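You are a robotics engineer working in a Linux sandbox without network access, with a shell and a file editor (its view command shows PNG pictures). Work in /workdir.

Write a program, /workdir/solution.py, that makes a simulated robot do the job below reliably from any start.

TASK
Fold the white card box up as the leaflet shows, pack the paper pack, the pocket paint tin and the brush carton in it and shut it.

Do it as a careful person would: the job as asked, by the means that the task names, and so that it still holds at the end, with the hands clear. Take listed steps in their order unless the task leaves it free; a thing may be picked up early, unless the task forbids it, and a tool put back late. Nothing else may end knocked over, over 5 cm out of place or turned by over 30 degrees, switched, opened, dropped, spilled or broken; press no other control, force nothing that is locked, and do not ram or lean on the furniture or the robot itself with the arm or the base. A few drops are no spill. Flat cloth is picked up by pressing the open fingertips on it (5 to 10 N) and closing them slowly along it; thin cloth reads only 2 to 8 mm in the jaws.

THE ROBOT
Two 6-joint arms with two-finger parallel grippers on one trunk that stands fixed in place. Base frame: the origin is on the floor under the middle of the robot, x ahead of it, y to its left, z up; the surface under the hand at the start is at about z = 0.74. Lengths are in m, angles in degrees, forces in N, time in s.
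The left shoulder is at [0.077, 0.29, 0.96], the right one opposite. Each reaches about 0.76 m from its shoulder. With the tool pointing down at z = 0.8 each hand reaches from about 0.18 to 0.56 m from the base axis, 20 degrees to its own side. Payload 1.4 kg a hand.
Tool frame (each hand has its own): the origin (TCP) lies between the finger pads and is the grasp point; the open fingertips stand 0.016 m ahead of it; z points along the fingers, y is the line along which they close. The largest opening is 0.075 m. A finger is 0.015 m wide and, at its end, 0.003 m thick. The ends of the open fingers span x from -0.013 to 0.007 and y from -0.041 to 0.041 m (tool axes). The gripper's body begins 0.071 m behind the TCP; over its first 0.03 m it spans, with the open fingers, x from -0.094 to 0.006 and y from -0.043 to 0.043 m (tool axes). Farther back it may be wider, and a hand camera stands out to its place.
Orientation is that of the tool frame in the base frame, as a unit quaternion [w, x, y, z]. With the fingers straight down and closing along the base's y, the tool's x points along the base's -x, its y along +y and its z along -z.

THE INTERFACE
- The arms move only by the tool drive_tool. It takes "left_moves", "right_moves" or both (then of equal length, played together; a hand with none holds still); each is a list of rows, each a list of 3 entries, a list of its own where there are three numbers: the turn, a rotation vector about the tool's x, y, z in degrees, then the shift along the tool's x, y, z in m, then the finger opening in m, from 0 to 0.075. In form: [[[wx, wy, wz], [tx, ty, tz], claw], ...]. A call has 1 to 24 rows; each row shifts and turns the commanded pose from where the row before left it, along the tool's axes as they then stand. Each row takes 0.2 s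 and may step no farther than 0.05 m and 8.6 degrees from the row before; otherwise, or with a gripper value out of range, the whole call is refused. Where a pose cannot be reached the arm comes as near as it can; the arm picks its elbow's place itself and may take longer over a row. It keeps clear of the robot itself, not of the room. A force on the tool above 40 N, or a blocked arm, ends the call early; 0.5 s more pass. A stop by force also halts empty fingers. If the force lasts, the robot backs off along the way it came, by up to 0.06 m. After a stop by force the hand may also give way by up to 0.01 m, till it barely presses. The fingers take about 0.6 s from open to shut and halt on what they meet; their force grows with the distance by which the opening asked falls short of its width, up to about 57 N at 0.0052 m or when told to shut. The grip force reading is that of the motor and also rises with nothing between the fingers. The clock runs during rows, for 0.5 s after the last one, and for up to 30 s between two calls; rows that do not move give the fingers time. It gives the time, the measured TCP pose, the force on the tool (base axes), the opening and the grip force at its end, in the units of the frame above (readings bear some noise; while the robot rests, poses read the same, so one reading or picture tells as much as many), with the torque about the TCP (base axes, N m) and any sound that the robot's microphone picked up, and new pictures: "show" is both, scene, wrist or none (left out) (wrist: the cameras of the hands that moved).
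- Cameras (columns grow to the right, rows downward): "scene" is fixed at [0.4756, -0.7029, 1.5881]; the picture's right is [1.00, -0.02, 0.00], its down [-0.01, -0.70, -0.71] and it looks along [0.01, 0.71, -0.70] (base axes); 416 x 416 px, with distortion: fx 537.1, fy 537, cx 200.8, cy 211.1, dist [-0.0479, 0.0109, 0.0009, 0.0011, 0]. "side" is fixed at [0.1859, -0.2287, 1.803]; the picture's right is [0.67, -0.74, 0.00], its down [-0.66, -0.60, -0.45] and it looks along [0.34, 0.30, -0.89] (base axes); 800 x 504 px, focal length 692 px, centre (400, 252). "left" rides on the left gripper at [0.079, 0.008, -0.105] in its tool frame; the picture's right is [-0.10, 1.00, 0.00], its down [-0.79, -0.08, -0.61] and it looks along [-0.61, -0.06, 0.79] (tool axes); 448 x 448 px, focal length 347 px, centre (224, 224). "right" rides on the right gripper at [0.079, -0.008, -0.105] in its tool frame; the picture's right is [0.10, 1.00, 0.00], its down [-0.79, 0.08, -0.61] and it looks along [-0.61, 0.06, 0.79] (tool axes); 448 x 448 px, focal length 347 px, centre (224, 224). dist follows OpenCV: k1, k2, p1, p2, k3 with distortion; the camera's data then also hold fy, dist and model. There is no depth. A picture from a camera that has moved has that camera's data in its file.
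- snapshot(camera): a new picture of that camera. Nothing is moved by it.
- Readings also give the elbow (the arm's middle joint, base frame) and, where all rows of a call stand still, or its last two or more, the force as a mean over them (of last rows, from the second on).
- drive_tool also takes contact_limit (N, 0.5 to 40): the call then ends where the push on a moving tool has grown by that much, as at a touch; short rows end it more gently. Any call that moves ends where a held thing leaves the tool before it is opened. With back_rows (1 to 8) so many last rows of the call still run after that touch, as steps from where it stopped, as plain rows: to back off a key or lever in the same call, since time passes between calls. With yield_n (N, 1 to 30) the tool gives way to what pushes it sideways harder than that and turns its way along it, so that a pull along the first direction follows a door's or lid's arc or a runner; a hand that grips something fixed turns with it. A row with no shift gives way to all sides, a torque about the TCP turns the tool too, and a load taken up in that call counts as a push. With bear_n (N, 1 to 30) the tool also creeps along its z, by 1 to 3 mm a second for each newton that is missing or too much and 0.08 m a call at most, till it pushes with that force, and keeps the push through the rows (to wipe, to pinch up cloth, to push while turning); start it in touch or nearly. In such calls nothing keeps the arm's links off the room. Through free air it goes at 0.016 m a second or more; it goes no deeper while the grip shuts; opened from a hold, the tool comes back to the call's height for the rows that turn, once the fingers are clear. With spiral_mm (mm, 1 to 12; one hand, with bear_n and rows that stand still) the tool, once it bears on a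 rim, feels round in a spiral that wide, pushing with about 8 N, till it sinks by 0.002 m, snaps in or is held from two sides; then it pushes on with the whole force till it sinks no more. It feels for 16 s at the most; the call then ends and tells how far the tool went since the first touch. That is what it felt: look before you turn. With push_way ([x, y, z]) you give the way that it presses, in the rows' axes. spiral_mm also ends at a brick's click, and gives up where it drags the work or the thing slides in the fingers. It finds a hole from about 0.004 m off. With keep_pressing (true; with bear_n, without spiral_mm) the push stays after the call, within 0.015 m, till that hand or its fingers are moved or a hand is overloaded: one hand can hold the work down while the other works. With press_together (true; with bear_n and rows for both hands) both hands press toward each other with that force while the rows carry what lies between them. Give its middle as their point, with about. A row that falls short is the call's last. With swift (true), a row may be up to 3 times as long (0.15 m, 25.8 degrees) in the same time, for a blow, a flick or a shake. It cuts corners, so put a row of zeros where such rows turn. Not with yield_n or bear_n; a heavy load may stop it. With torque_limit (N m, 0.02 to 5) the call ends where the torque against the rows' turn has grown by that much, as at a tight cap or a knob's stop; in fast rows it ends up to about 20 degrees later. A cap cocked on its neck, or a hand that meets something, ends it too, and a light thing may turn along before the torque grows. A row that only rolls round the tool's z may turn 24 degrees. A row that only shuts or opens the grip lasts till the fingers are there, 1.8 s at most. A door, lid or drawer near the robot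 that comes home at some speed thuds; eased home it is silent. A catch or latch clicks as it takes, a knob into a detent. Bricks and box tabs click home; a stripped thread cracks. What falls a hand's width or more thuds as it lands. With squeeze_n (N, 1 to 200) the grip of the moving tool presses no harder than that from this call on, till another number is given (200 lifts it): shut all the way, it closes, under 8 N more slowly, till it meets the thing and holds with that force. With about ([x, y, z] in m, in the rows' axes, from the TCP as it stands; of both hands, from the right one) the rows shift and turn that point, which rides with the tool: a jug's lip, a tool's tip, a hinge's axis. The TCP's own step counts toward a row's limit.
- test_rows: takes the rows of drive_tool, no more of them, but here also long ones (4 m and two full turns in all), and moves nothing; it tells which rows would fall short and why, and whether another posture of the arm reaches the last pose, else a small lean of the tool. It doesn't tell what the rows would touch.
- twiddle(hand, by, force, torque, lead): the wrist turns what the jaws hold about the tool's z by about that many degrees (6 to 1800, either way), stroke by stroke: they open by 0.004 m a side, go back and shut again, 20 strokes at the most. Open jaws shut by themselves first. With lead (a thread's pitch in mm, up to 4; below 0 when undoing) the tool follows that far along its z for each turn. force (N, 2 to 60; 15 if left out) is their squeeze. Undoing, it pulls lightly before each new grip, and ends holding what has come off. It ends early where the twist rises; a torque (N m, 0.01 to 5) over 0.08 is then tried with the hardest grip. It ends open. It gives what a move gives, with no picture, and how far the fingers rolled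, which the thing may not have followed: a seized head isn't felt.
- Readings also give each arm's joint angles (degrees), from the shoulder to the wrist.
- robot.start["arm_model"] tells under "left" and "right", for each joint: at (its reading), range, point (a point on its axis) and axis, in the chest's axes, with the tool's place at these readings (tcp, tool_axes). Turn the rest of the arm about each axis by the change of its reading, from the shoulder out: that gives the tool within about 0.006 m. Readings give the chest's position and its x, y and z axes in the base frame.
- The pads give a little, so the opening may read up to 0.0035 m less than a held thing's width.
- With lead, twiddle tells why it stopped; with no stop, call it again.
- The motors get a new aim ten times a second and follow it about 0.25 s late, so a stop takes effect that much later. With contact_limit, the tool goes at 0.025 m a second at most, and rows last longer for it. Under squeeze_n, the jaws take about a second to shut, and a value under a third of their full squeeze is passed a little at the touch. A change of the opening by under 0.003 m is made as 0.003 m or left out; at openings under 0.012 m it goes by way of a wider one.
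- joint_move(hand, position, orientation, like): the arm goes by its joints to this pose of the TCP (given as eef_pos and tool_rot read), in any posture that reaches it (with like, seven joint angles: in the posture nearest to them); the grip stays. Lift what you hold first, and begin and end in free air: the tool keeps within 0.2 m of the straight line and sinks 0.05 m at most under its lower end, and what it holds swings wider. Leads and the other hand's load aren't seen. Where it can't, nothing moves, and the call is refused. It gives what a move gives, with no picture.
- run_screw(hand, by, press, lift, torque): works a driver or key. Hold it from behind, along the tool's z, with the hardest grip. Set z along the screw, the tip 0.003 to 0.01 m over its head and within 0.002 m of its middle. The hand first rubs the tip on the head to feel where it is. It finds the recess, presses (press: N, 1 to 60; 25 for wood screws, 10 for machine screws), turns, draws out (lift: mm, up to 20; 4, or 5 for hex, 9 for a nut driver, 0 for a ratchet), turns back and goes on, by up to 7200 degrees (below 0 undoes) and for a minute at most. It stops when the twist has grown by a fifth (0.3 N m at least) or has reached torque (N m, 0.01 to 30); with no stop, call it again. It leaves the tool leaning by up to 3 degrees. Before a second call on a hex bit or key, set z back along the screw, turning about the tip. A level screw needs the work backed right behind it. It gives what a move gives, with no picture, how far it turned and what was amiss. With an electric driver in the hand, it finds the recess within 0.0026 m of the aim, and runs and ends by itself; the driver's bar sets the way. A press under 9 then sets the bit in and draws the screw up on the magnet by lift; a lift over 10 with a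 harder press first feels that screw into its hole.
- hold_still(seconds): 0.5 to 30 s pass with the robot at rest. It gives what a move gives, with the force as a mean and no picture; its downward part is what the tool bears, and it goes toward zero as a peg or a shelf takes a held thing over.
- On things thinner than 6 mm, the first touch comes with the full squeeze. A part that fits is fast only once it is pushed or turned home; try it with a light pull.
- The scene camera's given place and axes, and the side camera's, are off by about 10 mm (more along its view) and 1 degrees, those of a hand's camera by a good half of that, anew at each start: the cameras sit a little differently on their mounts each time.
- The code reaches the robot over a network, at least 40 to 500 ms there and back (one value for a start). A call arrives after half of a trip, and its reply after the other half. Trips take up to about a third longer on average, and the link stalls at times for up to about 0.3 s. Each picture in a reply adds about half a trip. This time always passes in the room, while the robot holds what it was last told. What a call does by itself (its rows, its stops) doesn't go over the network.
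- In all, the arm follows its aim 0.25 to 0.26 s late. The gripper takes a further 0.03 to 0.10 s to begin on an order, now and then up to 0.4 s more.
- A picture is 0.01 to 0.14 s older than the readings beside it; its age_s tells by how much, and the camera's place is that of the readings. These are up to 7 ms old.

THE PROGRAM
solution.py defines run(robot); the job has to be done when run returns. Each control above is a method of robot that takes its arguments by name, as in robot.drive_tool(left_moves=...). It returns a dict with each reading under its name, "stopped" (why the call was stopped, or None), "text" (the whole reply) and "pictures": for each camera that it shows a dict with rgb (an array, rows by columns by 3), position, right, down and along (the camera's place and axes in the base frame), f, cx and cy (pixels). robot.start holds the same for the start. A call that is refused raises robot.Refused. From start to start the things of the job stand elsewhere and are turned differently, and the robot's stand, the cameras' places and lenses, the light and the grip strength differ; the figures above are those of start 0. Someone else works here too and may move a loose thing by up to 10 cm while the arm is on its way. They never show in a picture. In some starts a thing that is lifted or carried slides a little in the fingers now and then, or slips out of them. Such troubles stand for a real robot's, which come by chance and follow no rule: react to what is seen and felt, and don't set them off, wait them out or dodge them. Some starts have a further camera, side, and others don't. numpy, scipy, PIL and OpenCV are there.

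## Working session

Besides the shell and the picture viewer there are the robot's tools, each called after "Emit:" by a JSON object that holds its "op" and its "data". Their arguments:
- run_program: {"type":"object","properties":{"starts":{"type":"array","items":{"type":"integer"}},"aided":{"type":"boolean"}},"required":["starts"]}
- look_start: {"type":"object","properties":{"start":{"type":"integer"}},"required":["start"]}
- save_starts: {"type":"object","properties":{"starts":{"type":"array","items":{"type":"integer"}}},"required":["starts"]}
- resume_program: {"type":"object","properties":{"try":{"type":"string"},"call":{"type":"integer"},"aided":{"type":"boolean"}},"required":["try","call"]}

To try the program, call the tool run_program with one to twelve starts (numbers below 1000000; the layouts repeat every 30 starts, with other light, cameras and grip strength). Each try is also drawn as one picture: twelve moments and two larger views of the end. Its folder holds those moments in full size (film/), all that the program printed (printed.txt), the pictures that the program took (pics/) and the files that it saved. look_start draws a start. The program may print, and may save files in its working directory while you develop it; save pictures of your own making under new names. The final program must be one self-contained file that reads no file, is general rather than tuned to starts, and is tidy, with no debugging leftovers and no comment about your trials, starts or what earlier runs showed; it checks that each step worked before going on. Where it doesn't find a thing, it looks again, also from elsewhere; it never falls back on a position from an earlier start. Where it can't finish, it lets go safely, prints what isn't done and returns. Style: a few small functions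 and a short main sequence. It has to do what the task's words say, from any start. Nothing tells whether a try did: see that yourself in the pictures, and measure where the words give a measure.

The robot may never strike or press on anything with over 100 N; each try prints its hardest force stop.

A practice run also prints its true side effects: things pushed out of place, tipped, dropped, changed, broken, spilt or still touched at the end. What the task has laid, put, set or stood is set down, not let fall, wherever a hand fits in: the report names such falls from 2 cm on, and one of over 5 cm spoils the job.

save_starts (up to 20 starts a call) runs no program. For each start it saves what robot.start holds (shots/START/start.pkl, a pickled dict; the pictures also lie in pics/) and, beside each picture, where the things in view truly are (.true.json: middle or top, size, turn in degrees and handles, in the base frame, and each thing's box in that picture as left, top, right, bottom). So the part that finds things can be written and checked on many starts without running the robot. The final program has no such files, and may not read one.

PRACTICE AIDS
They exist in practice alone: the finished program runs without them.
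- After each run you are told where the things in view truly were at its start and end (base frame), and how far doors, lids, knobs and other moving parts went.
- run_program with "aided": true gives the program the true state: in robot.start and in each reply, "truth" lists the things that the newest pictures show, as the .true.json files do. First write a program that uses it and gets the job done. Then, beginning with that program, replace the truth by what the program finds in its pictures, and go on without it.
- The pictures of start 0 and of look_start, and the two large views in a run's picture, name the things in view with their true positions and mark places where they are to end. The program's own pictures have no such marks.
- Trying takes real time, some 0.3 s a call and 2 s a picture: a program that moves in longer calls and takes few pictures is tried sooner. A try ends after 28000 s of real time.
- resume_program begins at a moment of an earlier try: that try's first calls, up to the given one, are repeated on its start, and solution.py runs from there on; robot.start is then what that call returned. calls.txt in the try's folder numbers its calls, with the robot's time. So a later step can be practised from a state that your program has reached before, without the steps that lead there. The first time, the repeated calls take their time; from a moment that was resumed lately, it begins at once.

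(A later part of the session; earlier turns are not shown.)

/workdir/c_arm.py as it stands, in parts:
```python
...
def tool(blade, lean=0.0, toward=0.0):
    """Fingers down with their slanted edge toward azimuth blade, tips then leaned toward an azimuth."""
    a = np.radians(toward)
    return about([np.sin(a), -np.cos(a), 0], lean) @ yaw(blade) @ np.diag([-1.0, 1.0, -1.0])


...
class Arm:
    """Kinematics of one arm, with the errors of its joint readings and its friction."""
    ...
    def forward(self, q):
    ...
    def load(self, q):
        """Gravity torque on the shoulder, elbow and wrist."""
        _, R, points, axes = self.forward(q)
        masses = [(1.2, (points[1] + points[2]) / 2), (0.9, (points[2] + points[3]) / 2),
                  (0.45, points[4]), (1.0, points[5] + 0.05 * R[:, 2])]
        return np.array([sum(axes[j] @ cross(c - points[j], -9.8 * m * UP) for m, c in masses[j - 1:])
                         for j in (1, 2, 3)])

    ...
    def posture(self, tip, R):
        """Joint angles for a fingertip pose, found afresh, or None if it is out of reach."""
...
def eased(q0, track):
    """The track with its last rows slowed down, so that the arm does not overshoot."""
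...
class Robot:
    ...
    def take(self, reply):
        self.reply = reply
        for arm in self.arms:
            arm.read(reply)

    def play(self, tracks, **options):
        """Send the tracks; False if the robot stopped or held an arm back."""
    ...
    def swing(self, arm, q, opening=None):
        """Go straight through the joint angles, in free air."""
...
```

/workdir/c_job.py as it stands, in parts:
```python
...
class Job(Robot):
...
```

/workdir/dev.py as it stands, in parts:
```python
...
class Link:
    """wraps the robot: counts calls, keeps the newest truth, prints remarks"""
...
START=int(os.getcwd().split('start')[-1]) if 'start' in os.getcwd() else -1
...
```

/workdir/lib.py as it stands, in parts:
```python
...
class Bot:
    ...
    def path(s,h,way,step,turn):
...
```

Emit:
{"op": "resume_program", "data": {"try": "029_start18", "call": 95, "aided": true}}

```text
start 18: the program ran to its end; ended at 179 s after 38 calls; force stops 1, the hardest at 40 N; side effects: none; picture: runs/030_start18/film.png
truly, at the start (base frame, m): white card box middle [0.425, 0.082, 0.741], turned 0.0 degrees; paper pack middle [0.293, -0.107, 0.748], turned 147.0 degrees; white card box inside top [0.425, 0.083, 0.743], turned 0.0 degrees; pocket paint tin middle [0.311, -0.221, 0.749], turned -162.0 degrees; brush carton middle [0.585, -0.137, 0.748], turned -134.0 degrees; white card box left side middle [0.313, 0.081, 0.741], turned to 0.0 degrees (shut 90.0, open 0.0); white card box left back ear middle [0.313, 0.182, 0.741], turned to 0.0 degrees (shut 90.0, open 0.0); white card box left front ear middle [0.313, -0.021, 0.741], turned to -0.0 degrees (shut 90.0, open 0.0); white card box back wall middle [0.424, 0.183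, 0.741], turned to -0.0 degrees (shut 90.0, open 0.0); white card box front wall middle [0.425, -0.02, 0.741], turned to -0.0 degrees (shut 90.0, open 0.0); white card box wall top middle [0.425, -0.049, 0.741], turned to -0.0 degrees (shut 90.0, open 0.0); white card box left lid wing middle [0.323, 0.283, 0.741], turned to 0.0 degrees (shut 90.0, open 0.0); white card box inner wall middle [0.425, -0.077, 0.741], turned to -0.0 degrees (shut 90.0, open 0.0); white card box lid middle [0.424, 0.28, 0.741], turned to 0.0 degrees (shut 90.0, open 0.0); white card box right side middle [0.536, 0.082, 0.741], turned to 0.0 degrees (shut 90.0, open 0.0); white card box right back ear middle [0.536, 0.183, 0.741], turned to 0.0 degrees (shut 90.0, open 0.0)
truly, at the end (base frame, m): white card box middle [0.392, 0.197, 0.742], turned -2.0 degrees; paper pack middle [0.293, -0.107, 0.748], turned 147.0 degrees; white card box inside top [0.392, 0.198, 0.743], turned -2.0 degrees; pocket paint tin middle [0.311, -0.221, 0.749], turned -162.0 degrees; brush carton middle [0.585, -0.137, 0.748], turned -134.0 degrees; white card box right side middle [0.503, 0.194, 0.748], turned to 15.6 degrees (shut 90.0, open 0.0); white card box right back ear middle [0.505, 0.295, 0.749], turned to 0.7 degrees (shut 90.0, open 0.0); white card box right front ear middle [0.5, 0.091, 0.748], turned to 0.2 degrees (shut 90.0, open 0.0); white card box back wall middle [0.395, 0.298, 0.742], turned to 0.0 degrees (shut 90.0, open 0.0); white card box front wall middle [0.389, 0.095, 0.742], turned to 0.1 degrees (shut 90.0, open 0.0); white card box right lid wing middle [0.499, 0.395, 0.742], turned to 1.2 degrees (shut 90.0, open 0.0); white card box wall top middle [0.388, 0.067, 0.742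], turned to -0.0 degrees (shut 90.0, open 0.0); white card box left side middle [0.3, 0.199, 0.766], turned to 77.2 degrees (shut 90.0, open 0.0); white card box lid middle [0.397, 0.395, 0.741], turned to -0.0 degrees (shut 90.0, open 0.0); white card box left back ear middle [0.302, 0.3, 0.766], turned to -1.3 degrees (shut 90.0, open 0.0); white card box inner wall middle [0.388, 0.039, 0.742], turned to -0.0 degrees (shut 90.0, open 0.0)
truly, parts that move: white card box left side turns from 90 (shut) to 0 (open) degrees: 0 at the start, 0 to 135.7 on the way, 77.2 at the end; white card box left back ear turns from 90 (shut) to 0 (open) degrees: 0 at the start, -1.9 to 0 on the way, -1.3 at the end; white card box left front ear turns from 90 (shut) to 0 (open) degrees: -0 at the start, -2.6 to -0 on the way, -1.3 at the end; white card box back wall turns from 90 (shut) to 0 (open) degrees: -0 at the start, -0.3 to 0.2 on the way, 0 at the end; white card box front wall turns from 90 (shut) to 0 (open) degrees: -0 at the start, -0 to 0.2 on the way, 0.1 at the end; white card box wall top turns from 90 (shut) to 0 (open) degrees: -0 at the start, -0 to -0 on the way, -0 at the end; white card box left lid wing turns from 90 (shut) to 0 (open) degrees: 0 at the start, 0 to 0 on the way, 0 at the end; white card box inner wall turns from 90 (shut) to 0 (open) degrees: -0 at the start, -0 to -0 on the way, -0 at the end
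aim [102.5249  30.       2.8   ]
100 above -1 gf0 l(99,32,21)F(0,-0,6)g75 L=78 LB=-1 R=13 RB=1 RW=1 | 15 -2 -0 t0
102 down -1 gf0 l(98,32,4)F(1,1,-2)g75 L=78 LB=-1 R=1 RB=1 RW=1 | 15 -2 -0 t1
104 press -1 gf0 l(98,31,1)F(2,-0,-14)g75 L=78 LB=-1 RB=1 RW=1 | 15 -2 -0 t0
106 close -0 gf0 l(97,30,0)F(3,0,-17)g68 L=78 LB=-1 RB=1 RW=1 | 14 -2 -0 t0
108 half 9 gf0 l(89,31,5)F(0,0,-12)g61 L=78 LB=-1 R=9 RB=1 RW=1 | 14 -2 -0 t0
110 up 27 gf0 l(79,30,10)F(-0,0,-13)g52 L=78 LB=-1 R=9 RB=1 RW=1 | 15 -2 -0 t0
114 see R 8/9 [0.9 1.  1.  1. ]
aim [104.3248  30.       2.8   ]
119 above 0 gf0 l(105,30,26)F(1,1,3)g75 L=78 LB=-1 R=9 RB=1 RW=1 | 14 -2 -0 t0
121 down -1 gf0 l(99,32,3)F(2,2,-4)g75 L=78 LB=-1 R=9 RB=1 RW=1 | 14 -2 -0 t0
123 press -1 gf0 l(98,30,0)F(3,1,-17)g75 L=78 LB=-1 R=9 RB=1 RW=1 | 14 -2 -0 t0
125 close -1 gf16 l(97,27,0)F(3,1,-17)g74 L=78 LB=-1 R=10 RB=1 RW=1 | 14 -2 -0 t0
127 half 11 gf5 l(95,27,7)F(0,1,-12)g63 L=77 LB=-1 R=26 RB=1 RW=1 | 10 -2 -0 t0
129 up 30 gf0 l(86,26,11)F(-2,0,-10)g52 L=77 LB=-1 R=42 RB=1 RW=1 | 5 -2 -1 t0
133 see R 16/16 [1. 1. 1. 1.]
```

View /workdir/runs/030_start18/shots.png

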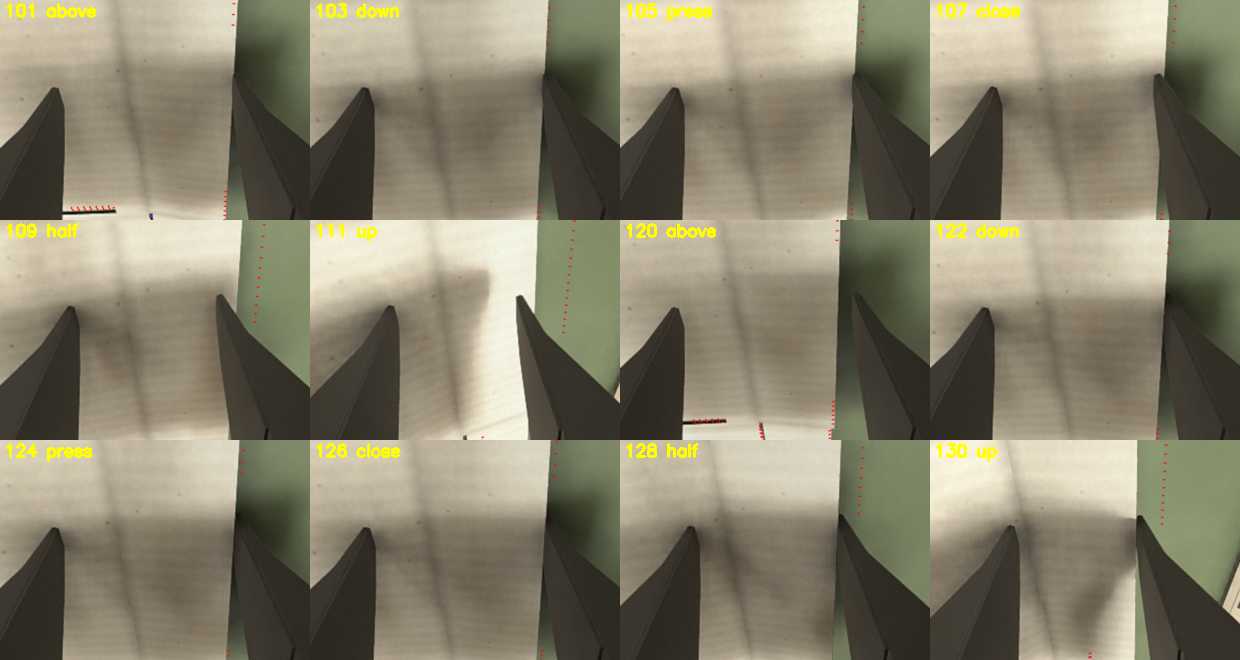

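```bash
cd /workdir; cat runs/030_start18/calls.txt | sed -n 96,135p | tr '\n' ';'
```

```text
96 149.0 s drive_tool;97 149.8 s drive_tool;98 150.6 s drive_tool;99 151.4 s drive_tool;100 152.2 s drive_tool;101 152.4 s snapshot;102 154.1 s drive_tool;103 154.2 s snapshot;104 155.3 s drive_tool;105 155.4 s snapshot;106 156.3 s drive_tool;107 156.4 s snapshot;108 157.5 s drive_tool;109 157.7 s snapshot;110 159.0 s drive_tool;111 159.1 s snapshot;112 162.5 s drive_tool;113 162.6 s snapshot;114 162.8 s snapshot;115 164.8 s drive_tool;116 165.6 s drive_tool;117 166.4 s drive_tool;118 167.2 s drive_tool;119 168.1 s drive_tool;120 168.2 s snapshot;121 169.9 s drive_tool;122 170.0 s snapshot;123 171.1 s drive_tool;124 171.2 s snapshot;125 172.3 s drive_tool;126 172.4 s snapshot;127 174.3 s drive_tool;128 174.5 s snapshot;129 175.8 s drive_tool;130 175.8 s snapshot;131 179.0 s drive_tool;132 179.1 s snapshot;133 179.3 s snapshot;
```

```bash
cd /workdir; cat > solution.py <<'E'
import sys; sys.path.insert(0,'/workdir')
from c_fold import *
from dev import *
def run(robot):
    bot=Job(Link(robot));L,R=bot.arms;rng=np.random.default_rng(START);log=[]
    def rec(kind,n):
        log.append([(kind,n,a.sent.copy(),a.q.copy(),a.heading.copy(),a.load(a.q),a.aim.copy()) for a in bot.arms])
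    for r,lean,roll in((0.25,0,0),(0.47,0,90),(0.38,20,-60),(0.5,30,0)):
        base={}
        for a,s in((L,1),(R,-1)):
            base[a]=a.posture(np.array([0.06+r,0.3*s,0.85]),tool(roll*s,lean,0));bot.swing(a,base[a])
        rec('swing',0)
        for k in range(26):
            size=rng.choice([0.3,0.8,2,4]);n=int(rng.choice([1,2,4]))
            tr={}
            for a in bot.arms:
                q=a.aim+rng.uniform(-1,1,6)*size+0.3*(base[a]-a.aim)*min(size,1)
                tr[a]=eased(a.aim,[(x,OPEN,FREE) for x in np.linspace(a.aim,q,n+1)[1:]])
            bot.play(tr);rec(size,n)
            if k%6==0: bot.take(bot.link.hold_still(seconds=1.0));rec('hold',0)
    pickle.dump(log,open('log.pkl','wb'))
E
```

```text
(no output)
```

Emit:
{"op": "run_program", "data": {"starts": [18,3]}}

```text
start 18: the program ran to its end; ended at 192 s after 132 calls; force stops 0; side effects: none; picture: runs/031_start18/film.png
truly, at the start (base frame, m): white card box middle [0.425, 0.082, 0.741], turned 0.0 degrees; paper pack middle [0.293, -0.107, 0.748], turned 147.0 degrees; white card box inside top [0.425, 0.083, 0.743], turned 0.0 degrees; pocket paint tin middle [0.311, -0.221, 0.749], turned -162.0 degrees; brush carton middle [0.585, -0.137, 0.748], turned -134.0 degrees; white card box left side middle [0.313, 0.081, 0.741], turned to 0.0 degrees (shut 90.0, open 0.0); white card box left back ear middle [0.313, 0.182, 0.741], turned to 0.0 degrees (shut 90.0, open 0.0); white card box left front ear middle [0.313, -0.021, 0.741], turned to -0.0 degrees (shut 90.0, open 0.0); white card box back wall middle [0.424, 0.183, 0.741], turned to -0.0 degrees (shut 90.0, open 0.0); white card box front wall middle [0.425, -0.02, 0.741],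 turned to -0.0 degrees (shut 90.0, open 0.0); white card box wall top middle [0.425, -0.049, 0.741], turned to -0.0 degrees (shut 90.0, open 0.0); white card box left lid wing middle [0.323, 0.283, 0.741], turned to 0.0 degrees (shut 90.0, open 0.0); white card box inner wall middle [0.425, -0.077, 0.741], turned to -0.0 degrees (shut 90.0, open 0.0); white card box lid middle [0.424, 0.28, 0.741], turned to 0.0 degrees (shut 90.0, open 0.0); white card box right side middle [0.536, 0.082, 0.741], turned to 0.0 degrees (shut 90.0, open 0.0); white card box right back ear middle [0.536, 0.183, 0.741], turned to 0.0 degrees (shut 90.0, open 0.0)
truly, at the end (base frame, m): white card box middle [0.425, 0.082, 0.741], turned 0.0 degrees; paper pack middle [0.293, -0.107, 0.748], turned 147.0 degrees; white card box inside top [0.425, 0.083, 0.743], turned 0.0 degrees; pocket paint tin middle [0.311, -0.221, 0.749], turned -162.0 degrees; brush carton middle [0.585, -0.137, 0.748], turned -134.0 degrees; white card box right lid wing middle [0.525, 0.283, 0.741], turned to 0.0 degrees (shut 90.0, open 0.0); white card box lid middle [0.424, 0.28, 0.741], turned to 0.0 degrees (shut 90.0, open 0.0); white card box lid flap middle [0.424, 0.372, 0.741], turned to 0.0 degrees (shut 90.0, open 0.0); white card box right back ear middle [0.536, 0.183, 0.741], turned to 0.0 degrees (shut 90.0, open 0.0); white card box back wall middle [0.424, 0.183, 0.741], turned to -0.0 degrees (shut 90.0, open 0.0); white card box left lid wing middle [0.323, 0.283, 0.741], turned to 0.0 degrees (shut 90.0, open 0.0); white card box right side middle [0.536, 0.082, 0.741], turned to 0.0 degrees (shut 90.0, open 0.0); leaflet middle [0.755, 0.184, 0.873], turned -103.0 degrees; white card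 box left back ear middle [0.313, 0.182, 0.741], turned to 0.0 degrees (shut 90.0, open 0.0); white card box inner wall middle [0.425, -0.077, 0.741], turned to -0.0 degrees (shut 90.0, open 0.0); white card box wall top middle [0.425, -0.049, 0.741], turned to -0.0 degrees (shut 90.0, open 0.0)
truly, parts that move: white card box left side turns from 90 (shut) to 0 (open) degrees: 0 at the start, 0 to 0 on the way, 0 at the end; white card box left back ear turns from 90 (shut) to 0 (open) degrees: 0 at the start, 0 to 0 on the way, 0 at the end; white card box left front ear turns from 90 (shut) to 0 (open) degrees: -0 at the start, -0 to -0 on the way, -0 at the end; white card box back wall turns from 90 (shut) to 0 (open) degrees: -0 at the start, -0 to -0 on the way, -0 at the end; white card box front wall turns from 90 (shut) to 0 (open) degrees: -0 at the start, -0 to -0 on the way, -0 at the end; white card box wall top turns from 90 (shut) to 0 (open) degrees: -0 at the start, -0 to -0 on the way, -0 at the end; white card box left lid wing turns from 90 (shut) to 0 (open) degrees: 0 at the start, 0 to 0 on the way, 0 at the end; white card box inner wall turns from 90 (shut) to 0 (open) degrees: -0 at the start, -0 to -0 on the way, -0 at the end

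start 3: the program ran to its end; ended at 203 s after 132 calls; force stops 0; side effects: none; picture: runs/031_start3/film.png
truly, at the start (base frame, m): white card box middle [0.448, 0.217, 0.741], turned 25.0 degrees; paper pack middle [0.453, -0.08, 0.748], turned 85.0 degrees; white card box inside top [0.448, 0.218, 0.743], turned 25.0 degrees; pocket paint tin middle [0.339, -0.091, 0.749], turned -176.0 degrees; brush carton middle [0.568, -0.048, 0.748], turned 17.0 degrees; white card box left side middle [0.347, 0.17, 0.741], turned to 0.0 degrees (shut 90.0, open 0.0); white card box left back ear middle [0.305, 0.263, 0.741], turned to 0.0 degrees (shut 90.0, open 0.0); white card box left front ear middle [0.389, 0.077, 0.741], turned to -0.0 degrees (shut 90.0, open 0.0); white card box left lid wing middle [0.273, 0.358, 0.741], turned to 0.0 degrees (shut 90.0, open 0.0); white card box back wall middle [0.406, 0.309, 0.741], turned to -0.0 degrees (shut 90.0, open 0.0); white card box front wall middle [0.491, 0.124, 0.741], turned to -0.0 degrees (shut 90.0, open 0.0); white card box lid middle [0.366, 0.397, 0.741], turned to 0.0 degrees (shut 90.0, open 0.0); white card box wall top middle [0.502, 0.098, 0.741], turned to -0.0 degrees (shut 90.0, open 0.0); white card box inner wall middle [0.514, 0.073, 0.741], turned to -0.0 degrees (shut 90.0, open 0.0); white card box right side middle [0.55, 0.263, 0.741], turned to 0.0 degrees (shut 90.0, open 0.0); white card box right back ear middle [0.508, 0.355, 0.741], turned to 0.0 degrees (shut 90.0, open 0.0)
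truly, at the end (base frame, m): white card box middle [0.448, 0.217, 0.741], turned 25.0 degrees; paper pack middle [0.453, -0.08, 0.748], turned 85.0 degrees; white card box inside top [0.448, 0.218, 0.743], turned 25.0 degrees; pocket paint tin middle [0.339, -0.091, 0.749], turned -176.0 degrees; brush carton middle [0.568, -0.048, 0.748], turned 17.0 degrees; white card box right side middle [0.55, 0.263, 0.741], turned to 0.0 degrees (shut 90.0, open 0.0); white card box right back ear middle [0.508, 0.355, 0.741], turned to 0.0 degrees (shut 90.0, open 0.0); white card box right front ear middle [0.592, 0.17, 0.741], turned to -0.0 degrees (shut 90.0, open 0.0); white card box back wall middle [0.406, 0.309, 0.741], turned to -0.0 degrees (shut 90.0, open 0.0); white card box front wall middle [0.491, 0.124, 0.741], turned to -0.0 degrees (shut 90.0, open 0.0); leaflet middle [0.75, 0.214, 0.873], turned -87.0 degrees; white card box wall top middle [0.502, 0.098, 0.741], turned to -0.0 degrees (shut 90.0, open 0.0); white card box right lid wing middle [0.457, 0.442, 0.741], turned to 0.0 degrees (shut 90.0, open 0.0); white card box inner wall middle [0.514, 0.073, 0.741], turned to -0.0 degrees (shut 90.0, open 0.0); white card box lid middle [0.366, 0.397, 0.741], turned to 0.0 degrees (shut 90.0, open 0.0); white card box left side middle [0.347, 0.17, 0.741], turned to 0.0 degrees (shut 90.0, open 0.0)
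truly, parts that move: white card box left side turns from 90 (shut) to 0 (open) degrees: 0 at the start, 0 to 0 on the way, 0 at the end; white card box left back ear turns from 90 (shut) to 0 (open) degrees: 0 at the start, 0 to 0 on the way, 0 at the end; white card box left front ear turns from 90 (shut) to 0 (open) degrees: -0 at the start, -0 to -0 on the way, -0 at the end; white card box left lid wing turns from 90 (shut) to 0 (open) degrees: 0 at the start, 0 to 0 on the way, 0 at the end; white card box back wall turns from 90 (shut) to 0 (open) degrees: -0 at the start, -0 to -0 on the way, -0 at the end; white card box front wall turns from 90 (shut) to 0 (open) degrees: -0 at the start, -0 to -0 on the way, -0 at the end; white card box lid turns from 90 (shut) to 0 (open) degrees: 0 at the start, 0 to 0 on the way, 0 at the end; white card box wall top turns from 90 (shut) to 0 (open) degrees: -0 at the start, -0 to -0 on the way, -0 at the end
```

```bash
cd /workdir; cat > t_fric.py <<'E'
import pickle,numpy as np,cv2
im=np.full((4*200,6*220,3),255,np.uint8)
for r,(s,k) in enumerate([(18,0),(18,1),(3,0),(3,1)]):
    log=pickle.load(open(f'runs/031_start{s}/log.pkl','rb'))
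    D=[l[k] for l in log]
    for j in range(6):
        o=im[r*200:(r+1)*200,j*220:(j+1)*220]
        for y in(-2,-1,0,1,2): cv2.line(o,(0,100-40*y),(215,100-40*y),(0,0,0) if y==0 else (200,200,200))
        cv2.line(o,(110,0),(110,200),(0,0,0));p=-1
        for a,b in zip(D,D[1:]):
            if b[0]=='swing': p+=1;continue
            if b[0]=='hold': continue
            dq=b[3][j]-a[3][j];e=b[2][j]-b[3][j]
            cv2.circle(o,(int(110+45*np.sign(dq)*abs(dq)**0.5),int(100-40*e)),2,[(255,0,0),(0,160,0),(0,0,255),(0,0,0)][p+1],-1)
    print(s,k,'hold',np.round(np.abs([b[3]-a[3] for a,b in zip(D,D[1:]) if b[0]=='hold']).max(0),2))
cv2.imwrite('v/a.png',im)
E
python3 t_fric.py
```

```text
18 0 hold [0.07 0.18 0.23 0.28 0.32 0.2 ]
18 1 hold [0.04 0.08 0.14 0.35 0.2  0.43]
3 0 hold [0.05 0.17 0.28 0.28 0.23 0.25]
3 1 hold [0.03 0.19 0.21 0.32 0.21 0.3 ]
```

View /workdir/v/a.png

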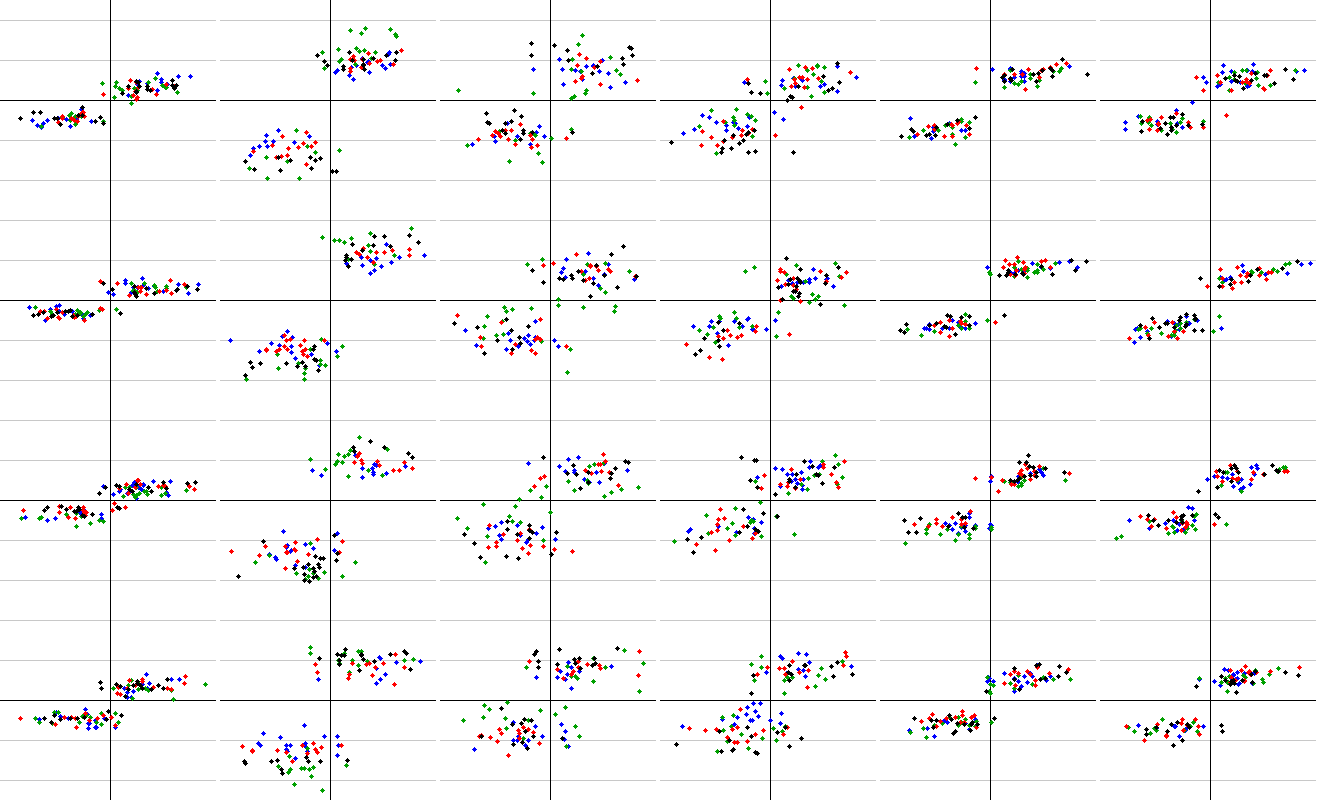

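```bash
cd /workdir; cat > t_fric.py <<'E'
import pickle,numpy as np
from c_arm import *
np.set_printoptions(precision=2,suppress=True,linewidth=200)
for r,(s,k) in enumerate([(18,0),(18,1),(3,0),(3,1)]):
    log=pickle.load(open(f'runs/031_start{s}/log.pkl','rb'))
    arm=Arm(pickle.load(open(f'shots/{s}/start.pkl','rb')),['left','right'][k])
    D=[l[k] for l in log];p=-1;E=[[] for _ in range(4)];X=[];Y=[];H=[]
    for a,b in zip([D[0]]+D,D):
        if b[0]=='swing': p+=1;continue
        if b[0]=='hold': H.append(np.r_[(b[3]-a[3])*a[4]]);continue
        E[p].append(1000*(arm.forward(b[3])[0]-arm.forward(b[6])[0]))
        X.append(np.r_[b[4],b[5],b[6]-a[6],b[1]]);Y.append(b[2]-b[3])
    print(s,k,*['m%s s%s'%(np.round(np.mean(e,0),1),np.round(np.std(e,0),1)) for e in E])
    X=np.array(X);Y=np.array(Y);res=[]
    for j in range(6):
        h=X[:,j];ld=X[:,5+j] if 1<=j<=3 else 0*h;v=X[:,9+j]/X[:,15]
        A=np.c_[np.ones(len(h)),h,ld,h*np.abs(ld),v,X[:,9+j]];c=np.linalg.lstsq(A,Y[:,j],rcond=None)[0];res.append(Y[:,j]-A@c)
        if r in(0,2):print('   j',j,c,'res',res[-1].std().round(2),'load',ld.min().round(1),ld.max().round(1))
    print(np.corrcoef(res)[1,2].round(2),np.corrcoef(res)[2,3].round(2),np.corrcoef(res)[1,3].round(2),'hold',np.mean(H,0))
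E
python3 t_fric.py
```

```text
18 0 m[-1.2  0.1 -0.9] s[1.1 0.7 1.5] m[-0.7 -0.5 -0.9] s[1.5 1.3 2.3] m[-1.6 -0.4 -1.4] s[1.2 0.9 1.3] m[-1.  -0.3 -1.9] s[1.2 0.9 1.2]
   j 0 [-0.07  0.32  0.    0.   -0.04  0.09] res 0.12 load 0.0 0.0
   j 1 [ 0.01  0.32 -0.02  0.09 -0.07  0.17] res 0.21 load 5.4 10.8
   j 2 [-1.65  0.35  0.33  0.09 -0.03  0.04] res 0.29 load 4.1 5.7
   j 3 [ 0.05  0.41 -0.38  0.22 -0.02  0.1 ] res 0.2 load 0.0 1.1
   j 4 [-0.04  0.59  0.    0.    0.01  0.07] res 0.13 load 0.0 0.0
   j 5 [-0.01  0.5  -0.    0.    0.06  0.02] res 0.15 load 0.0 0.0
-0.49 -0.62 0.43 hold [0.   0.03 0.01 0.03 0.06 0.07]
18 1 m[-1.5  0.3 -0.8] s[1.1 0.5 1. ] m[-1.9  0.4 -1.7] s[1.3 0.7 2. ] m[-1.8  0.5 -0.7] s[1.5 0.7 1.1] m[-2.1  0.7 -2.3] s[1.3 0.8 1.8]
-0.58 -0.55 0.19 hold [-0.    0.    0.01  0.05  0.05  0.07]
3 0 m[-0.7 -0.3 -1. ] s[1.3 0.7 1.3] m[-1.  -0.9 -3.1] s[1.5 0.9 2.1] m[-1.9  0.6 -1.9] s[1.3 1.  1.3] m[-1.5  0.2 -3.3] s[1.2 0.9 1.5]
   j 0 [-0.03  0.28  0.    0.   -0.    0.03] res 0.12 load -0.0 -0.0
   j 1 [-0.07  0.52 -0.02  0.08 -0.06  0.08] res 0.23 load 5.7 10.7
   j 2 [ 0.4   0.55 -0.1   0.02 -0.08  0.13] res 0.31 load 4.2 5.8
   j 3 [-0.05  0.47  0.03  0.07 -0.04  0.17] res 0.21 load 0.1 1.3
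   j 4 [-0.02  0.58 -0.    0.    0.11  0.01] res 0.15 load 0.0 0.0
   j 5 [ 0.02  0.52 -0.    0.    0.06  0.04] res 0.15 load 0.0 0.0
-0.56 -0.55 0.2 hold [0.01 0.01 0.03 0.05 0.06 0.07]
3 1 m[-0.1  0.1 -1. ] s[1.6 0.7 1.5] m[-0.4  0.5 -2.2] s[1.  1.1 1.5] m[-0.9  0.6 -1.8] s[1.7 0.9 1.9] m[-0.7  0.5 -1.7] s[1.8 0.9 1.6]
-0.49 -0.56 0.3 hold [-0.    0.    0.03  0.07  0.05  0.07]
```

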